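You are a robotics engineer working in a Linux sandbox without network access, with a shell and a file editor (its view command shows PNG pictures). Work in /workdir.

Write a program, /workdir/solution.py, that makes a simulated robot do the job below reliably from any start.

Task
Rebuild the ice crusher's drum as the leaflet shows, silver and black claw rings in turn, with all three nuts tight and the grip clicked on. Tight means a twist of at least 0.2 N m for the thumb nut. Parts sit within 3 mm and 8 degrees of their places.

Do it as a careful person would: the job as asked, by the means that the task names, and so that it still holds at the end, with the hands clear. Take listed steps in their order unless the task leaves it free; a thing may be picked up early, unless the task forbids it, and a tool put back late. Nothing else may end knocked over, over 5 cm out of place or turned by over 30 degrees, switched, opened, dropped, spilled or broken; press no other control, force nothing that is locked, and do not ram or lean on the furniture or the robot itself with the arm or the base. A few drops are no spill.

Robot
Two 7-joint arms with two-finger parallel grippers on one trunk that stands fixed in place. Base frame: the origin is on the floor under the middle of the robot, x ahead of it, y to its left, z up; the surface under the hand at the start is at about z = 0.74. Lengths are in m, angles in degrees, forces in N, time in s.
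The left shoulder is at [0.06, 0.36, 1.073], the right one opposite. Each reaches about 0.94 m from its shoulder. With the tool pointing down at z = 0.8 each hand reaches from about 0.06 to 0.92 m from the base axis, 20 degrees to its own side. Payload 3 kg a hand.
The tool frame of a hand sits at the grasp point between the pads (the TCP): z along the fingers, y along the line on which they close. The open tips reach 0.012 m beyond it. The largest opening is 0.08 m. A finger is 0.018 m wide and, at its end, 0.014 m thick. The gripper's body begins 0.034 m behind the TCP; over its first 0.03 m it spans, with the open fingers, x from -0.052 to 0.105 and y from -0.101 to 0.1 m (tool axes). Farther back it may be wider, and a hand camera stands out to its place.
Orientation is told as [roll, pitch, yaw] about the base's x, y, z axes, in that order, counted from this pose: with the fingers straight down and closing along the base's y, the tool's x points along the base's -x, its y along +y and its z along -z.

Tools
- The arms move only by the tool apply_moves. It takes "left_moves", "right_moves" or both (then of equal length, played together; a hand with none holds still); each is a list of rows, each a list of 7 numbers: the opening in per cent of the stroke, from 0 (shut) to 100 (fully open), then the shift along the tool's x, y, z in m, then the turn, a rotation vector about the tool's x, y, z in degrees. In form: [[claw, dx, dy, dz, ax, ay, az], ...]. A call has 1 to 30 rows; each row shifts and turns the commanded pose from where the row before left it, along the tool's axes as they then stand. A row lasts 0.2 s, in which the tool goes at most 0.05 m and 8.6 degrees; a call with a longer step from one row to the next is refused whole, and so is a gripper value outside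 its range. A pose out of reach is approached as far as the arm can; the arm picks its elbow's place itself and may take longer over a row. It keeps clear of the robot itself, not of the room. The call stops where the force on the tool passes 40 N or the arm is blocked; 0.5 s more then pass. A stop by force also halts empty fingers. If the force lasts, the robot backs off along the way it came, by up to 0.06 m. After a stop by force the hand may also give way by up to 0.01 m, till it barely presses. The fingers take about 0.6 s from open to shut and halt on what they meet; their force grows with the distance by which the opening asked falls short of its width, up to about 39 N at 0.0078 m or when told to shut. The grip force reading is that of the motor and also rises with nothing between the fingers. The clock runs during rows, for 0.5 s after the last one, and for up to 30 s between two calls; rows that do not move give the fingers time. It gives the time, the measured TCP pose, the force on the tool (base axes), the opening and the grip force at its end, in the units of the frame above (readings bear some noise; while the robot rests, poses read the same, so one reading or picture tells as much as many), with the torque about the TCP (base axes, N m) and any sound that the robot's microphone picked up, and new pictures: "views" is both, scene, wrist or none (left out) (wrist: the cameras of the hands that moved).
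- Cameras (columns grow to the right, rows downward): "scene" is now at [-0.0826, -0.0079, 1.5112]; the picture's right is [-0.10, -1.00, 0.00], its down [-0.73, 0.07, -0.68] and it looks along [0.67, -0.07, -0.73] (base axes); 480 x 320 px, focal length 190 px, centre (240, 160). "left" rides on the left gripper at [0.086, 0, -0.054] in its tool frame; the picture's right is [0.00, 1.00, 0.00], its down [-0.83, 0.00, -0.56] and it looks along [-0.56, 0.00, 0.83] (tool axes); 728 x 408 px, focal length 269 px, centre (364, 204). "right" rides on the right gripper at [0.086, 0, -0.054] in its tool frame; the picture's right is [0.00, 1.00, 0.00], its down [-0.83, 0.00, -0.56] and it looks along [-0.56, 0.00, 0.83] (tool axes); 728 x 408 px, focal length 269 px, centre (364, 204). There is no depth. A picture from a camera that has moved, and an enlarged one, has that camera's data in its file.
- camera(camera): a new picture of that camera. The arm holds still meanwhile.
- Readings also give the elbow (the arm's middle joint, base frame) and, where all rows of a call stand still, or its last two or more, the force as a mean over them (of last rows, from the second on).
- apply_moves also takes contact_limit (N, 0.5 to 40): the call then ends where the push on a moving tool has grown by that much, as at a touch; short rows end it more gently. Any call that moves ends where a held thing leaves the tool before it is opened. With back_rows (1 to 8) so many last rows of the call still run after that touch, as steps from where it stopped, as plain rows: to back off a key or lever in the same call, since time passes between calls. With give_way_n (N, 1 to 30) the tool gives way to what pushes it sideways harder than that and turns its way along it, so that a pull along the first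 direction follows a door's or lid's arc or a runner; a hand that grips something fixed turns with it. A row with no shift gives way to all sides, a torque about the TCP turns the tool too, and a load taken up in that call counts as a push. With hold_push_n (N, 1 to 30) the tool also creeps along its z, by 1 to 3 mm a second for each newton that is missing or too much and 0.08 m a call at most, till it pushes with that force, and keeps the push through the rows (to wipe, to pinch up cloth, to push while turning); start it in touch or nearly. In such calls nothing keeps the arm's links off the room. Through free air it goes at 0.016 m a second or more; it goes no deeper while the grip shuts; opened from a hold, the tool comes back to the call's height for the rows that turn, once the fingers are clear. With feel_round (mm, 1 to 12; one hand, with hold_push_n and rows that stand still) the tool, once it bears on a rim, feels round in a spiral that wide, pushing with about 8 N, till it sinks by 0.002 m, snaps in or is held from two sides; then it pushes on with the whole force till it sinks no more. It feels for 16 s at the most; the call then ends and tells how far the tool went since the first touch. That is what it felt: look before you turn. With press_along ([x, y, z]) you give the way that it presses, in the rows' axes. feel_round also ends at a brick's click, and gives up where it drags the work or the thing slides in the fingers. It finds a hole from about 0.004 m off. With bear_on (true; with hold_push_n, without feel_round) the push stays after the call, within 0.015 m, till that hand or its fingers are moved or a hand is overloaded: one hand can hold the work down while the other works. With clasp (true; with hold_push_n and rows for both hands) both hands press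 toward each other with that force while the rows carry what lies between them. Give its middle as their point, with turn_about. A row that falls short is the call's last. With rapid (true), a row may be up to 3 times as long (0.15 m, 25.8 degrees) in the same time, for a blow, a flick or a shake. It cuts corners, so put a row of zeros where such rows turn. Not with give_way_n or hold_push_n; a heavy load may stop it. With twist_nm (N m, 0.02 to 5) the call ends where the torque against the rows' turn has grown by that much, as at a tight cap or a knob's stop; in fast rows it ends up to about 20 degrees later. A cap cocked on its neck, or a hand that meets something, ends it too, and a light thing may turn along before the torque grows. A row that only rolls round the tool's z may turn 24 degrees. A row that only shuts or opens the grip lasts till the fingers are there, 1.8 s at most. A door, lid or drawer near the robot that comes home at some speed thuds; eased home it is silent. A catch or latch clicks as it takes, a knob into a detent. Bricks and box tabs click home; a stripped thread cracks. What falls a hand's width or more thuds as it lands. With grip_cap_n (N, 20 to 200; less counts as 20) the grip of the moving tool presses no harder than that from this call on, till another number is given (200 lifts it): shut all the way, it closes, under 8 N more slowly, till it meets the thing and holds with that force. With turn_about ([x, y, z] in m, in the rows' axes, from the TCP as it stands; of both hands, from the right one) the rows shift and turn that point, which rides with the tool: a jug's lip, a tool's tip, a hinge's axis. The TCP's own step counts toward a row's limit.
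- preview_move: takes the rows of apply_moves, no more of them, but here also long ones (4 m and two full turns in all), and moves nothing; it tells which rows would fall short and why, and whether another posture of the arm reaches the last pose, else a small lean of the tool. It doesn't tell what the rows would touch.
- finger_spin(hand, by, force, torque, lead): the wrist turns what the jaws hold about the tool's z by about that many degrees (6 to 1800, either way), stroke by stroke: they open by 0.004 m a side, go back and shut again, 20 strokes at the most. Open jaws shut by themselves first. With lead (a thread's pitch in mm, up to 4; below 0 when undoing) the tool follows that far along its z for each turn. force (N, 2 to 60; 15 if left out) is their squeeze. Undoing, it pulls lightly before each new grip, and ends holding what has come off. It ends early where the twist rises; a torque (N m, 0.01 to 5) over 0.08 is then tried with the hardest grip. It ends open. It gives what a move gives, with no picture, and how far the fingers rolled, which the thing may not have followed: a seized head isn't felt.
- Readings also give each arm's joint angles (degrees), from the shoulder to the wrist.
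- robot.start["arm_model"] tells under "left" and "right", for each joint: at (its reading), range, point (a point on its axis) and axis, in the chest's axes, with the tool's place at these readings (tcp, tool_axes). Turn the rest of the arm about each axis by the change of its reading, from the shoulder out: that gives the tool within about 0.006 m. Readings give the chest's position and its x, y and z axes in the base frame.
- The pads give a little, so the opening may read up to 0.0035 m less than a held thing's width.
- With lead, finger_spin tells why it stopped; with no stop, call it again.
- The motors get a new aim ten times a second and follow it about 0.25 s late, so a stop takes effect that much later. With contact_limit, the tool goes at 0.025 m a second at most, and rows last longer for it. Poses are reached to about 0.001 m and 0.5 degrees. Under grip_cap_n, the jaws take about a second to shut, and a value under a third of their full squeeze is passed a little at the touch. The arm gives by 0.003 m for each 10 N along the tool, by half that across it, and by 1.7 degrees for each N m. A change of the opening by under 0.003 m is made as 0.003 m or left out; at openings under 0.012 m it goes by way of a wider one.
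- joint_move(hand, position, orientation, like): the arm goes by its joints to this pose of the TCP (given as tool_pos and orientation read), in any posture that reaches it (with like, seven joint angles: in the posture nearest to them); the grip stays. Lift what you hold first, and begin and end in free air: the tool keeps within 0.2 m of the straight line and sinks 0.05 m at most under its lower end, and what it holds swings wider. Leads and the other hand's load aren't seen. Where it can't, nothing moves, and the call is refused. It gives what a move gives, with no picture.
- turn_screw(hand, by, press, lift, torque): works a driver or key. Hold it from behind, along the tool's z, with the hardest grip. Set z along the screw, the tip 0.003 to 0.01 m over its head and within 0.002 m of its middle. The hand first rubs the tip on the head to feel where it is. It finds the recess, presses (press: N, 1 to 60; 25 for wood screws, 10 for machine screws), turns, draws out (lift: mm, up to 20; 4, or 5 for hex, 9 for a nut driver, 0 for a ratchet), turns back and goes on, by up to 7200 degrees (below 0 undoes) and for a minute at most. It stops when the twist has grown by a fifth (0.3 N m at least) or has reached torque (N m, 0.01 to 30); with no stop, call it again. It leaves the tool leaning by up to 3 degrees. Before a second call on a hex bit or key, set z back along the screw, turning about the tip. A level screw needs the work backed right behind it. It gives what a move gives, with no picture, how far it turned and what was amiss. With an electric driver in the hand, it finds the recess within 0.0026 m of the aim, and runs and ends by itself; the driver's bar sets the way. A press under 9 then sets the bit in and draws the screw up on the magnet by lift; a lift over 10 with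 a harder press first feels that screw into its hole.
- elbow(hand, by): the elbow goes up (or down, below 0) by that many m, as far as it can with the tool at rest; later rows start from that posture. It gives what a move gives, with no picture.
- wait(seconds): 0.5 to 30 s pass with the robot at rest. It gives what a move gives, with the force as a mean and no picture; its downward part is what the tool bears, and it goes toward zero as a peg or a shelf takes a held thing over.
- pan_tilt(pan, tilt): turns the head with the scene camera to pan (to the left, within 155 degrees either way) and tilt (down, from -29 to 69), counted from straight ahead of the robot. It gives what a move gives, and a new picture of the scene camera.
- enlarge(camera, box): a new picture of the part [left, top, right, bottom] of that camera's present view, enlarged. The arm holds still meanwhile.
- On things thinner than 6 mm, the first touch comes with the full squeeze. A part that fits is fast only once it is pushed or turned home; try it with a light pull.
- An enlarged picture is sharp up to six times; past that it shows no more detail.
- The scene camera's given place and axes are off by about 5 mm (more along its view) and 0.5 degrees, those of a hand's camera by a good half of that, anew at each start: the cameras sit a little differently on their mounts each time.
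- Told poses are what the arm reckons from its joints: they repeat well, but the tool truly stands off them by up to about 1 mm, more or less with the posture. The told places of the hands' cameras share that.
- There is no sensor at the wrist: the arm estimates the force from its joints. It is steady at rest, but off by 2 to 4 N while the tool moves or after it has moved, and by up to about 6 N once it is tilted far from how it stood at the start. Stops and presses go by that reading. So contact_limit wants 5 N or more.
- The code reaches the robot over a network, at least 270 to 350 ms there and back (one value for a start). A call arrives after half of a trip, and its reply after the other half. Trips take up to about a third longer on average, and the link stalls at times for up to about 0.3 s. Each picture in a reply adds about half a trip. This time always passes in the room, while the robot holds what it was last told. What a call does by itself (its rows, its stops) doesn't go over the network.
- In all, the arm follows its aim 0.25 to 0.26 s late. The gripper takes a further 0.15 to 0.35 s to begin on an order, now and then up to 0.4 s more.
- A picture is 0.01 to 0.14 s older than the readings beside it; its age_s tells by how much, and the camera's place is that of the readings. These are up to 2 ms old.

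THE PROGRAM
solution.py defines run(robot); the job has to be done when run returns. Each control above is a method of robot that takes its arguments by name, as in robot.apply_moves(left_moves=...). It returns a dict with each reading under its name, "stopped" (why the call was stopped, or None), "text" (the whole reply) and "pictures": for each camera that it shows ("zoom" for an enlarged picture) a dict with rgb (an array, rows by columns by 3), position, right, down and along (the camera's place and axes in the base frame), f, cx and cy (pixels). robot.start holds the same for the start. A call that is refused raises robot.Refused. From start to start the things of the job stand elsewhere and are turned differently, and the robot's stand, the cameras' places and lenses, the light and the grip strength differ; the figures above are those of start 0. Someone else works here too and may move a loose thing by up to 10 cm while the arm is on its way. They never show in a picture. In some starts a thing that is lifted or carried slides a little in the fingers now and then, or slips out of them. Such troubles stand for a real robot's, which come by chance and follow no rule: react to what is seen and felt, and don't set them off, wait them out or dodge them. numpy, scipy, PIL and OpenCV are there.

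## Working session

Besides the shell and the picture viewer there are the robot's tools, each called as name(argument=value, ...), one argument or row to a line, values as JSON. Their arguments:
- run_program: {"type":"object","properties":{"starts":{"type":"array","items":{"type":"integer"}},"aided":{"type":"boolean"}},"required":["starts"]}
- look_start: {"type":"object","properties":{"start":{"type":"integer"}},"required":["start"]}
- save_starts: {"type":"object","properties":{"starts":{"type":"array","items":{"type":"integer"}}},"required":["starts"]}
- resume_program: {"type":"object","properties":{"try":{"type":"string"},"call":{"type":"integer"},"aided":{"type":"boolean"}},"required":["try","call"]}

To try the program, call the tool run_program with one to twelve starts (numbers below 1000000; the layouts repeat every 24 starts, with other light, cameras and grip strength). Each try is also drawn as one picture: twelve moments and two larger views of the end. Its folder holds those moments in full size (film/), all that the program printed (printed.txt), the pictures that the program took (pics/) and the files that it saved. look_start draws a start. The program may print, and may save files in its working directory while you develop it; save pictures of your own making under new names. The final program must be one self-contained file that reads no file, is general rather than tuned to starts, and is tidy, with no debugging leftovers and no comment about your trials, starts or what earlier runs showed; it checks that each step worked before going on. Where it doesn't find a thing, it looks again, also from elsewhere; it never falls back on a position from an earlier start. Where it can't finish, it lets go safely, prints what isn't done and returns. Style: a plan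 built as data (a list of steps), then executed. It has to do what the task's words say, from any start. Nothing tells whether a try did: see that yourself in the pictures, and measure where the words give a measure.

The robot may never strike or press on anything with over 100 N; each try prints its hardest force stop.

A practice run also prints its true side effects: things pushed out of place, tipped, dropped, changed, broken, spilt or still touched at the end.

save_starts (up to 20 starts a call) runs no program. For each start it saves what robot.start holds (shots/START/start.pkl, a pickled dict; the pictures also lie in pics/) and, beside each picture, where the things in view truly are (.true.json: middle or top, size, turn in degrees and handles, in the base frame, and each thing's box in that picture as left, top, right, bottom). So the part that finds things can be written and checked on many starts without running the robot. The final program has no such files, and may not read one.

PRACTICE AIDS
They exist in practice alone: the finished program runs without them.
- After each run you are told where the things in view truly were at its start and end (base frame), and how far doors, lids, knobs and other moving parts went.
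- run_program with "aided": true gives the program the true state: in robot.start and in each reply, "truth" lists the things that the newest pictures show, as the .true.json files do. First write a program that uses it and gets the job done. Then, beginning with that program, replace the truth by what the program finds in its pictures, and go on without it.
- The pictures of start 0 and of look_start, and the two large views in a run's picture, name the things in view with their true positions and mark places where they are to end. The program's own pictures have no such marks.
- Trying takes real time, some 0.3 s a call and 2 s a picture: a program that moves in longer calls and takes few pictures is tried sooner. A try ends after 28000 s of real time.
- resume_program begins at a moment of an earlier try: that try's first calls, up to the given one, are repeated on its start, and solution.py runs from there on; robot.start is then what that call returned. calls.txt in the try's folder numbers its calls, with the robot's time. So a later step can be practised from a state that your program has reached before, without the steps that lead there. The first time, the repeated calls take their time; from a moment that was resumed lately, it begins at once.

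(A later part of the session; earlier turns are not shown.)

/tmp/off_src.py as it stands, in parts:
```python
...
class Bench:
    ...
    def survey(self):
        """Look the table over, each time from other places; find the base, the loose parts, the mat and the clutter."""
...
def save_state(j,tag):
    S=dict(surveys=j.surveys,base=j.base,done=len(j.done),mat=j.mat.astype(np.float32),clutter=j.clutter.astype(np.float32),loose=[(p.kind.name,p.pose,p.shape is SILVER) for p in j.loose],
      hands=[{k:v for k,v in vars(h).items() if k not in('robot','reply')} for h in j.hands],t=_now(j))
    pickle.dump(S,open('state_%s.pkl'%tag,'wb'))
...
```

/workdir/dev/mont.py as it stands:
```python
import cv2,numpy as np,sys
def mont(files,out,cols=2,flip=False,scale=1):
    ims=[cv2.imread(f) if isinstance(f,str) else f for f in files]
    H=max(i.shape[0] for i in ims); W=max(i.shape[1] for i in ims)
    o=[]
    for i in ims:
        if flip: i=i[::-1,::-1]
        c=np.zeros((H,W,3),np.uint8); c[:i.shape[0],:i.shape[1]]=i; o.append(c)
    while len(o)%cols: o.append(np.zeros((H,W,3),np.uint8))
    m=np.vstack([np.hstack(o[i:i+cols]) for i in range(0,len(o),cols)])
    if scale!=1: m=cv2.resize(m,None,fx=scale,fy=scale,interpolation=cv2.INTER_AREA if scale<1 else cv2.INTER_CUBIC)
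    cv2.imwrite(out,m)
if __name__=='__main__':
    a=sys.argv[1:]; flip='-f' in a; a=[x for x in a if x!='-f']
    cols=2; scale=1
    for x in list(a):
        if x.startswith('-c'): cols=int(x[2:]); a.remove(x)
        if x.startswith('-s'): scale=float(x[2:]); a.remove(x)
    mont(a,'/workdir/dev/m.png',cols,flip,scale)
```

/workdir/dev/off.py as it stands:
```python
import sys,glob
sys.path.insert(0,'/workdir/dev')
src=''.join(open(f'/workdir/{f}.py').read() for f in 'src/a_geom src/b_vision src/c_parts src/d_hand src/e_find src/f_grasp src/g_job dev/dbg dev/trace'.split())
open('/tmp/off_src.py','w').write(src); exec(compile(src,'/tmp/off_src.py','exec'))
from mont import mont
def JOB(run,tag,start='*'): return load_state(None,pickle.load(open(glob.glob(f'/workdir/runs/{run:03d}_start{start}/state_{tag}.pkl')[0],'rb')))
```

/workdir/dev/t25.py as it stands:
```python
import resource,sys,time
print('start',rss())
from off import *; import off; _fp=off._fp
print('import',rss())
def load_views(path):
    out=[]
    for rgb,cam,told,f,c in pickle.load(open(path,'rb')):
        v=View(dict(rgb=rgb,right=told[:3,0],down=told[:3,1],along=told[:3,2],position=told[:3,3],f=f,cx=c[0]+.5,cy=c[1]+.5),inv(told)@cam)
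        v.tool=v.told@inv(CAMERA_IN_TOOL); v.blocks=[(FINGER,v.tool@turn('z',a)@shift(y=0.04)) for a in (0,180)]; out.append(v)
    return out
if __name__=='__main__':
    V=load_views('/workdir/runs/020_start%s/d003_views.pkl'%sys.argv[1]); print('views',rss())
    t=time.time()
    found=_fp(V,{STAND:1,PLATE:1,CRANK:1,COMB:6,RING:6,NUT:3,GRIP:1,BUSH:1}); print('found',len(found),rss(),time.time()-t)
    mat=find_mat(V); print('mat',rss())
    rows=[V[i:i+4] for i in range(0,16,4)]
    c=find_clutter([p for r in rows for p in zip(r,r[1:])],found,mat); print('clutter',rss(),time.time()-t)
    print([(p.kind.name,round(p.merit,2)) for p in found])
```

run_program(
  starts=[9,10,11],
  aided=true,
)

```text
start 9: the program ran to its end; ended at 151 s after 79 calls; force stops 0; side effects: none; picture: runs/024_start9/film.png
truly, at the start (base frame, m): silver claw ring middle [0.521, 0.232, 0.759], turned -40.0 degrees; comb piece middle [0.574, -0.125, 0.759], turned -81.0 degrees; black claw ring middle [0.668, 0.105, 0.759], turned -73.0 degrees; comb piece middle [0.514, -0.396, 0.759], turned 53.0 degrees; silver claw ring middle [0.784, 0.218, 0.759], turned -21.0 degrees; comb piece middle [0.668, -0.309, 0.759], turned -92.0 degrees; black claw ring middle [0.566, 0.105, 0.759], turned -39.0 degrees; comb piece middle [0.668, -0.381, 0.759], turned -88.0 degrees; silver claw ring middle [0.77, 0.105, 0.759], turned -22.0 degrees; comb piece middle [0.772, -0.309, 0.759], turned -86.0 degrees; black claw ring middle [0.668, 0.205, 0.759], turned -5.0 degrees; comb piece middle [0.774, -0.381, 0.759], turned -93.0 degrees; top plate middle [0.763, -0.229, 0.757], turned -90.0 degrees; brass bush middle [0.485, -0.161, 0.751], turned 165.0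 degrees; crank arm middle [0.561, -0.03, 0.767], turned -145.0 degrees; thumb nut middle [0.46, -0.107, 0.746], turned 112.0 degrees
truly, at the end (base frame, m): silver claw ring middle [0.521, 0.232, 0.759], turned -40.0 degrees; comb piece middle [0.574, -0.125, 0.759], turned -81.0 degrees; black claw ring middle [0.668, 0.105, 0.759], turned -73.0 degrees; comb piece middle [0.514, -0.396, 0.759], turned 53.0 degrees; silver claw ring middle [0.784, 0.218, 0.759], turned -21.0 degrees; comb piece middle [0.668, -0.309, 0.759], turned -92.0 degrees; black claw ring middle [0.566, 0.105, 0.759], turned -39.0 degrees; comb piece middle [0.668, -0.381, 0.759], turned -88.0 degrees; silver claw ring middle [0.77, 0.105, 0.759], turned -22.0 degrees; comb piece middle [0.772, -0.309, 0.759], turned -86.0 degrees; black claw ring middle [0.668, 0.205, 0.759], turned -5.0 degrees; comb piece middle [0.774, -0.381, 0.759], turned -93.0 degrees; top plate middle [0.763, -0.229, 0.757], turned -90.0 degrees; brass bush middle [0.485, -0.161, 0.751], turned 165.0 degrees; crank arm middle [0.561, -0.03, 0.767], turned -145.0 degrees; thumb nut middle [0.46, -0.107, 0.746], turned 112.0 degrees
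mount left [ 2.52 -0.76 -0.74 -0.14  0.25 -0.01] 0.84
mount right [ 1.64  3.1   3.98  0.04  0.1  -0.18] 0.80
survey 53s [709.76 -84.63 764.74   0.02  -0.27 -89.88] nut:45 nut:43 nut:43 comb:42 top :38 ring:36 comb:33 comb:33 ring:31 ringS:30 ringS:30 ringS:27 bush:24 cran:23 comb:19 ring:18 comb:16 comb:12 grip:9
left 135 0.75 [709.03 -84.5  765.18  -0.09  -0.13 -90.03] [709.24 -84.18 902.68] [32.1 64.1  9.7 34.3 -8.9 82.3 92. ]
left 90 0.80 [709.53 -84.21 764.38   0.18  -0.04 -90.04] [709.09 -84.11 901.88] [ 30.1  62.6  14.2  37.6 -12.8  80.6  48.2]
left 45 0.79 [709.06 -83.52 764.84  -0.06   0.09 -90.04] [709.2  -83.74 902.34] [ 28.5  63.2  18.6  37.2 -16.7  81.1   4.3]
left 0 0.59 [709.13 -83.54 764.51   0.06  -0.07 -90.16] [708.98 -83.38 902.01] [ 27.5  64.7  22.6  35.2 -20.5  82.3 -40.2]
left -45 0.79 [710.02 -82.69 763.97   0.45   0.45 -90.23] [708.93 -83.76 901.46] [ 29.2  63.3  17.   36.6 -15.3  81.3 -86.1]
left -90 0.71 [709.79 -83.37 764.65   0.17   0.14 -90.06] [709.39 -83.7  902.15] [  27.5   63.7   21.7   37.   -19.6   81.4 -130.2]
left -135 0.73 [709.92 -83.96 764.41   0.33  -0.19 -90.  ] [709.13 -83.52 901.91] [  25.9   64.2   26.1   37.1  -23.6   81.7 -174.1]
right 135 0.60 [709.86 -85.25 764.68   0.02  -0.73 -90.21] [709.83 -83.51 902.16] [11.1 33.2 12.7 88.8 -7.8 58.8 94.5]
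right 90 0.71 [709.12 -84.1  764.99  -0.05  -0.05 -90.13] [709.23 -83.98 902.49] [  5.8  34.2  19.5  88.5 -12.3  59.6  51.6]
right 45 0.75 [709.61 -84.41 764.98   0.06  -0.06 -90.12] [709.46 -84.27 902.48] [  7.2  33.9  17.9  88.5 -11.5  59.5   6.4]
right 0 0.72 [709.81 -84.36 765.1    0.03  -0.   -90.07] [709.73 -84.35 902.6 ] [ 12.3  33.1  11.3  88.8  -7.1  58.8 -41. ]
right -45 0.74 [710.22 -84.15 764.76   0.24  -0.02 -90.11] [709.65 -84.09 902.26] [  6.4  34.   18.8  88.7 -12.3  59.3 -83.2]
right -90 0.73 [710.51 -83.94 764.92   0.14  -0.01 -90.16] [710.17 -83.91 902.42] [  10.6   33.1   13.4   89.    -8.6   58.7 -130. ]
right -135 0.72 [710.16 -83.63 764.49   0.21   0.13 -90.14] [709.66 -83.95 901.99] [   4.3   34.4   21.4   88.7  -14.    59.4 -172. ]

start 10: the program ran to its end; ended at 161 s after 82 calls; force stops 0; side effects: none; picture: runs/024_start10/film.png
truly, at the start (base frame, m): silver claw ring middle [0.559, 0.396, 0.759], turned -22.0 degrees; comb piece middle [0.47, -0.275, 0.747], turned -48.0 degrees; black claw ring middle [0.642, 0.187, 0.759], turned 177.0 degrees; comb piece middle [0.455, -0.144, 0.747], turned 68.0 degrees; silver claw ring middle [0.763, 0.397, 0.759], turned -107.0 degrees; comb piece middle [0.668, -0.159, 0.759], turned -92.0 degrees; black claw ring middle [0.536, 0.267, 0.759], turned -76.0 degrees; comb piece middle [0.62, -0.258, 0.759], turned -49.0 degrees; silver claw ring middle [0.743, 0.178, 0.759], turned 80.0 degrees; comb piece middle [0.772, -0.159, 0.759], turned -86.0 degrees; black claw ring middle [0.725, 0.281, 0.759], turned 175.0 degrees; comb piece middle [0.774, -0.231, 0.759], turned -93.0 degrees; top plate middle [0.763, -0.078, 0.757], turned -90.0 degrees; brass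 bush middle [0.692, -0.088, 0.763], turned 44.0 degrees; crank arm middle [0.55, 0.099, 0.767], turned -168.0 degrees; thumb nut middle [0.535, -0.146, 0.758], turned 161.0 degrees
truly, at the end (base frame, m): silver claw ring middle [0.559, 0.396, 0.759], turned -22.0 degrees; comb piece middle [0.47, -0.275, 0.747], turned -48.0 degrees; black claw ring middle [0.642, 0.187, 0.759], turned 177.0 degrees; comb piece middle [0.455, -0.144, 0.747], turned 68.0 degrees; silver claw ring middle [0.763, 0.397, 0.759], turned -107.0 degrees; comb piece middle [0.668, -0.159, 0.759], turned -92.0 degrees; black claw ring middle [0.536, 0.267, 0.759], turned -76.0 degrees; comb piece middle [0.62, -0.258, 0.759], turned -49.0 degrees; silver claw ring middle [0.743, 0.178, 0.759], turned 80.0 degrees; comb piece middle [0.772, -0.159, 0.759], turned -86.0 degrees; black claw ring middle [0.725, 0.281, 0.759], turned 175.0 degrees; comb piece middle [0.774, -0.231, 0.759], turned -93.0 degrees; top plate middle [0.763, -0.078, 0.757], turned -90.0 degrees; brass bush middle [0.692, -0.088, 0.763], turned 44.0 degrees; crank arm middle [0.55, 0.099, 0.767], turned -168.0 degrees; thumb nut middle [0.535, -0.146, 0.758], turned 161.0 degrees
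mount left [ 2.16  1.79  1.63 -0.17  0.11  0.07] 0.81
mount right [-2.45 -0.07 -2.02 -0.02 -0.24 -0.19] 0.85
survey 57s [707.5   64.47 765.7    0.22   0.33 -89.79] comb:45 comb:36 comb:36 bush:35 ringS:32 top :31 ringS:30 ring:29 comb:28 comb:27 ringS:27 comb:24 ring:22 nut:20 ring:14 grip:14 nut:13 cran:13 nut:9
left 135 0.71 [706.89  62.79 764.93  -0.05   0.02 -89.79] [707.02  62.74 902.43] [ 15.4  37.5  14.1  81.8 -10.1  61.7  95.4]
left 90 0.81 [707.11  63.15 764.66   0.17   0.03 -89.88] [706.7   63.06 902.16] [ 10.2  38.6  21.   81.5 -14.5  62.5  52.6]
left 45 0.81 [707.46  63.41 764.44   0.18   0.03 -89.97] [707.01  63.33 901.94] [ 10.6  38.7  20.5  81.3 -14.4  62.6   7.9]
left 0 0.84 [707.47  63.99 764.95   0.12   0.11 -89.95] [707.19  63.72 902.45] [ 12.4  38.2  18.1  81.6 -12.5  62.2 -38.4]
left -45 0.79 [708.25  63.86 763.99   0.38   0.3  -89.83] [707.34  63.15 901.48] [ 17.6  37.5  11.1  81.3  -7.5  62.1 -86. ]
left -90 0.69 [708.2   63.23 764.15   0.23   0.04 -89.83] [707.66  63.14 901.65] [  11.7   38.5   19.1   81.3  -13.1   62.5 -128.4]
left -135 0.75 [707.96  62.67 764.14   0.28  -0.2  -89.81] [707.29  63.14 901.64] [  13.8   37.9   16.1   81.6  -11.2   62.  -174.1]
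right 135 0.81 [706.9   64.07 765.74  -0.03   0.13 -89.95] [706.96  63.76 903.24] [25.4 47.6 10.5 64.1 -8.3 69.3 93.6]
right 90 0.80 [707.43  63.63 764.77   0.23   0.07 -90.  ] [706.88  63.46 902.27] [ 21.4  48.   16.9  64.5 -13.6  69.4  50.7]
right 45 0.71 [706.73  63.3  765.47  -0.03  -0.02 -89.83] [706.79  63.35 902.97] [ 17.5  49.1  23.4  64.5 -18.6  69.8   8. ]
right 0 0.75 [706.72  63.53 765.14  -0.08   0.06 -89.96] [706.92  63.4  902.64] [ 19.   48.8  21.1  64.2 -16.8  69.8 -37.7]
right -45 0.74 [707.32  62.98 765.03   0.15  -0.1  -89.95] [706.95  63.21 902.52] [ 15.9  50.2  26.6  63.4 -21.3  71.1 -80.8]
right -90 0.73 [707.11  62.94 765.21   0.02  -0.04 -89.92] [707.08  63.02 902.71] [  15.8   49.9   26.4   64.   -21.    70.6 -126.1]
right -135 0.72 [707.68  63.33 763.63   0.46   0.2  -89.9 ] [706.58  62.85 901.13] [  15.9   49.7   26.3   64.2  -21.    70.4 -170.9]

start 11: the program ran to its end; ended at 151 s after 81 calls; force stops 0; side effects: none; picture: runs/024_start11/film.png
truly, at the start (base frame, m): silver claw ring middle [0.566, 0.355, 0.759], turned -90.0 degrees; comb piece middle [0.658, -0.083, 0.759], turned -171.0 degrees; black claw ring middle [0.668, 0.255, 0.759], turned -73.0 degrees; comb piece middle [0.672, -0.255, 0.759], turned -167.0 degrees; silver claw ring middle [0.799, 0.379, 0.759], turned -31.0 degrees; comb piece middle [0.668, -0.159, 0.759], turned -92.0 degrees; black claw ring middle [0.541, 0.217, 0.759], turned 9.0 degrees; comb piece middle [0.476, -0.063, 0.747], turned 76.0 degrees; silver claw ring middle [0.774, 0.226, 0.759], turned 120.0 degrees; comb piece middle [0.772, -0.159, 0.759], turned -86.0 degrees; black claw ring middle [0.668, 0.355, 0.759], turned -5.0 degrees; comb piece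 middle [0.758, -0.249, 0.759], turned -162.0 degrees; top plate middle [0.775, -0.071, 0.757], turned -180.0 degrees; brass bush middle [0.468, 0.041, 0.751], turned -111.0 degrees; crank arm middle [0.611, 0.089, 0.767], turned 85.0 degrees; thumb nut middle [0.585, -0.067, 0.758], turned -22.0 degrees
truly, at the end (base frame, m): silver claw ring middle [0.566, 0.355, 0.759], turned -90.0 degrees; comb piece middle [0.658, -0.083, 0.759], turned -171.0 degrees; black claw ring middle [0.668, 0.255, 0.759], turned -73.0 degrees; comb piece middle [0.672, -0.255, 0.759], turned -167.0 degrees; silver claw ring middle [0.799, 0.379, 0.759], turned -31.0 degrees; comb piece middle [0.668, -0.159, 0.759], turned -92.0 degrees; black claw ring middle [0.541, 0.217, 0.759], turned 9.0 degrees; comb piece middle [0.476, -0.063, 0.747], turned 76.0 degrees; silver claw ring middle [0.774, 0.226, 0.759], turned 120.0 degrees; comb piece middle [0.772, -0.159, 0.759], turned -86.0 degrees; black claw ring middle [0.668, 0.355, 0.759], turned -5.0 degrees; comb piece middle [0.758, -0.249, 0.759], turned -162.0 degrees; top plate middle [0.775, -0.071, 0.757], turned -180.0 degrees; brass bush middle [0.468, 0.041, 0.751], turned -111.0 degrees; crank arm middle [0.611, 0.089, 0.767], turned 85.0 degrees; thumb nut middle [0.585, -0.067, 0.758], turned -22.0 degrees
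mount left [-0.38 -2.54 -6.78  0.01  0.28 -0.1 ] 0.69
mount right [ 0.48  0.49  2.92  0.07 -0.14 -0.14] 0.85
survey 52s [706.9   67.14 764.43  -0.12   0.32 -89.9 ] comb:46 comb:36 comb:33 ringS:29 ringS:29 comb:29 top :28 bush:26 nut:25 comb:25 ringS:24 cran:22 nut:21 ring:21 comb:20 nut:18 ring:15 ring:12 grip:3
left 135 0.65 [705.51  65.52 765.7   -0.48   0.3  -89.59] [706.66  64.81 903.19] [16.6 37.2 12.2 82.2 -8.6 61.3 94.6]
left 90 0.75 [706.21  66.03 764.93  -0.13   0.19 -89.62] [706.52  65.59 902.43] [ 11.4  38.   19.1  82.2 -13.3  61.7  52. ]
left 45 0.75 [707.08  66.36 765.16   0.12   0.27 -89.77] [706.81  65.73 902.66] [ 12.7  38.   17.4  81.8 -11.9  61.9   6.2]
left 0 0.70 [707.47  66.56 765.48   0.16   0.25 -89.85] [707.09  65.97 902.98] [  7.5  39.3  24.5  81.6 -17.1  62.7 -35.9]
left -45 0.74 [708.57  65.95 764.96   0.48   0.15 -89.47] [707.42  65.57 902.46] [  9.   38.9  22.4  81.7 -15.8  62.4 -81.5]
left -90 0.68 [707.94  64.83 765.14   0.19  -0.2  -89.54] [707.49  65.3  902.64] [  11.6   38.4   18.9   81.5  -13.1   62.3 -128.1]
left -135 0.69 [707.34  63.91 764.72   0.1   -0.52 -89.56] [707.09  65.16 902.21] [  13.6   38.    16.2   81.6  -11.3   61.9 -174.1]
right 135 0.86 [706.85  66.42 765.82  -0.08   0.16 -90.03] [707.04  66.03 903.32] [27.5 47.5  7.4 64.  -6.1 68.7 92.6]
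right 90 0.84 [706.77  65.76 764.68  -0.01   0.01 -90.14] [706.8   65.73 902.18] [ 23.4  48.4  14.1  63.4 -11.3  69.4  49.8]
right 45 0.71 [706.31  65.54 765.07  -0.23  -0.11 -90.  ] [706.87  65.81 902.57] [ 19.5  49.2  20.5  63.6 -16.6  69.7   7.3]
right 0 0.74 [706.73  65.3  765.03  -0.15  -0.01 -90.08] [707.09  65.34 902.53] [ 21.   48.8  18.   63.5 -14.5  69.7 -39. ]
right -45 0.71 [707.37  65.02 764.79   0.18  -0.29 -89.99] [706.94  65.7  902.29] [ 17.1  50.1  24.8  63.2 -20.1  70.5 -81.8]
right -90 0.62 [707.39  65.51 764.84   0.06  -0.1  -90.03] [707.25  65.76 902.34] [  18.7   49.7   22.1   63.   -17.8   70.5 -127.4]
right -135 0.67 [707.86  65.75 764.71   0.32   0.16 -90.03] [707.1   65.38 902.21] [  21.2   48.7   17.6   63.6  -14.    69.5 -174. ]
```

```bash
cd /workdir/dev && cat > t26.py <<'E'
# survey all known layouts offline -> dev/lay/sN.pkl + map
import sys,os
from t25 import *
os.makedirs('lay',exist_ok=True)
def offline_survey(path):
    V=load_views(path); j=JOB(20,'01','0'); j.done=[]; j.base=None; j.surveys=0; it=iter(V)
    j.go=lambda *a,**k:None
    for h in j.hands: h.look=lambda *a,**k:next(it)
    j.survey()
    for h in j.hands: del h.look
    return j
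if __name__=='__main__':
  for s in map(int,sys.argv[1:]):
    g=sorted(glob.glob(f'/workdir/runs/0[12]?_start{s}/d003_views.pkl'))[-1]
    d=f'/workdir/dev/lay/{s}'; os.makedirs(d,exist_ok=True); os.chdir(d); os.system('rm -f *')
    j=offline_survey(g); save_state(j,'00'); os.system('rm -f *views.pkl')
E
(python3 t26.py 0 1 2 3 4 5 > /tmp/a.txt 2>&1 &) ; python3 t26.py 6 7 8 9 10 11 > /tmp/b.txt 2>&1; sleep 15; cat /tmp/a.txt /tmp/b.txt | cut -c1-250
```

```text
start (11.2109375, 11.34765625)
import (132.6015625, 132.578125)
survey 113s [708.28 -33.26 766.59   0.1   -0.17 -89.78] nut:36 comb:30 comb:30 ringS:24 ringS:22 top :18 cran:14 ring:13 ring:13 bush:13 comb:12 ringS:11 nut:9 comb:9 nut:8 comb:5 grip:5 ring:0 comb:0
survey 113s [758.71 -84.74 764.77  -0.14   0.01 -89.71] bush:76 nut:41 top :35 ring:32 comb:32 ringS:31 ringS:31 comb:31 nut:27 ring:26 ring:25 cran:23 comb:23 nut:21 comb:21 comb:14 ringS:5 grip:5 comb:5
survey 113s [707.29 -84.27 766.76   0.07  -0.04 -89.87] bush:50 top :43 ring:39 comb:36 ringS:36 ringS:33 ring:32 nut:29 ringS:28 ring:25 comb:23 cran:22 comb:21 nut:20 comb:17 comb:15 nut:14 grip:12 comb:7
survey 113s [709.76 -84.63 764.74   0.02  -0.27 -89.88] nut:45 nut:43 nut:43 comb:42 top :38 ring:36 comb:33 comb:33 ring:31 ringS:30 ringS:30 ringS:27 bush:24 cran:23 comb:19 ring:18 comb:16 comb:12 grip:9
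survey 113s [707.5   64.47 765.7    0.22   0.33 -89.79] comb:45 comb:36 comb:36 bush:35 ringS:32 top :31 ringS:30 ring:29 comb:28 comb:27 ringS:27 comb:24 ring:22 nut:20 ring:14 grip:14 nut:13 cran:13 nut:9
survey 113s [706.9   67.14 764.43  -0.12   0.32 -89.9 ] comb:46 comb:36 comb:33 ringS:29 ringS:29 comb:29 top :28 bush:26 nut:25 comb:25 ringS:24 cran:22 nut:21 ring:21 comb:20 nut:18 ring:15 ring:12 grip:3
```

```bash
cd /workdir/dev && sleep 100; cat /tmp/a.txt | cut -c1-250; ls lay/*/; cat > t27.py <<'E'
import cv2,glob,sys
from mont import mont
ims=[]
for s in sys.argv[1:]:
    im=cv2.imread(glob.glob(f'lay/{s}/*map.jpg')[0])[20:640,20:1180].copy(); cv2.putText(im,s,(20,50),0,1.5,(0,0,255),3); ims.append(im)
mont(ims,'m.png',2,scale=0.72)
E
python3 t27.py 0 1 2 3 4 5
```

```text
start (11.19921875, 11.33984375)
import (132.9140625, 132.88671875)
survey 113s [707.56 -36.3  766.12  -0.13  -0.15 -89.99] nut:44 comb:36 comb:35 nut:29 comb:27 ringS:26 comb:20 top :19 nut:19 bush:16 ringS:13 ring:12 ring:10 comb:8 cran:7 comb:6 ringS:4 ring:0 grip:0
survey 113s [756.63  16.01 768.33   0.24   0.1  -89.94] top :42 bush:37 comb:35 comb:33 ring:33 ringS:33 ringS:31 ringS:29 cran:27 nut:26 comb:25 nut:22 comb:22 ring:21 ring:21 comb:20 grip:3 comb:-19 nut:-31
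survey 113s [708.61  64.56 764.47   0.12   0.04 -90.15] nut:35 comb:35 bush:34 ringS:31 ring:30 comb:29 ringS:29 ring:29 ringS:28 top :28 cran:24 comb:23 ring:20 nut:20 comb:20 comb:12 nut:7 comb:6 grip:5
survey 113s [709.01  15.6  764.49  -0.09   0.07 -89.95] bush:36 nut:33 ringS:32 ring:32 top :30 ring:28 comb:27 nut:26 comb:26 ringS:24 cran:23 ring:21 nut:19 comb:18 comb:17 ringS:15 comb:8 grip:7 comb:-6
survey 113s [707.93 -35.87 765.2   -0.06  -0.09 -90.08] bush:56 nut:43 nut:42 top :31 comb:30 comb:30 ringS:29 cran:28 ringS:28 nut:26 comb:22 ring:22 ring:21 ring:18 comb:18 comb:16 comb:15 ringS:15 grip:5
survey 113s [708.32  66.64 766.7    0.16   0.14 -89.79] bush:39 comb:34 top :31 comb:25 comb:25 ringS:24 ringS:22 comb:21 comb:21 cran:21 ring:20 ringS:17 ring:17 nut:16 ring:16 nut:12 comb:8 nut:2 grip:-4
lay/0/:
d002_map.jpg
state_00.pkl

lay/1/:
d004_map.jpg
state_00.pkl

lay/10/:
d010_map.jpg
state_00.pkl

lay/11/:
d012_map.jpg
state_00.pkl

lay/2/:
d006_map.jpg
state_00.pkl

lay/3/:
d008_map.jpg
state_00.pkl

lay/4/:
d010_map.jpg
state_00.pkl

lay/5/:
d012_map.jpg
state_00.pkl

lay/6/:
d002_map.jpg
state_00.pkl

lay/7/:
d004_map.jpg
state_00.pkl

lay/8/:
d006_map.jpg
state_00.pkl

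lay/9/:
d008_map.jpg
state_00.pkl
```

View /workdir/dev/m.png

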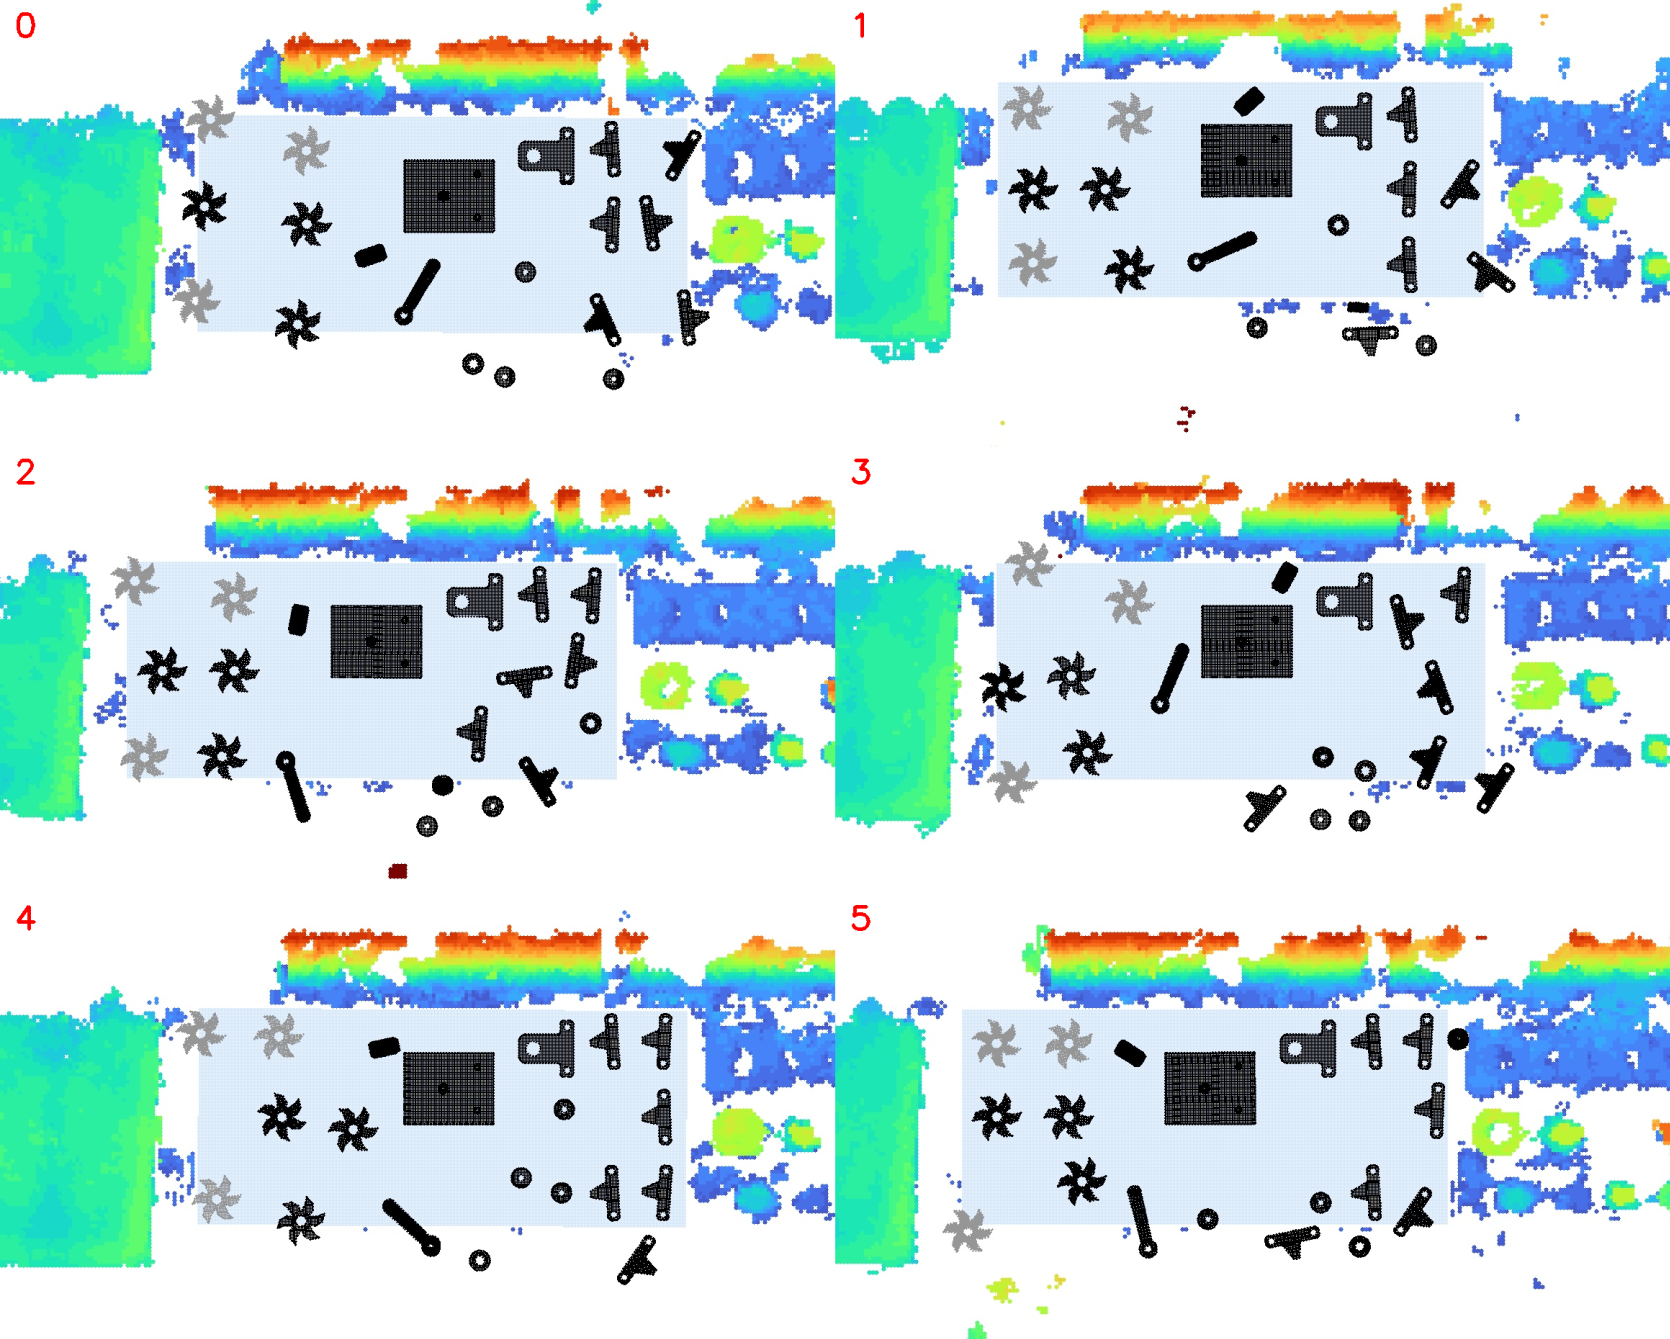

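```bash
cd /workdir/dev && python3 t27.py 6 7 8 9 10 11
```

```text
(no output)
```

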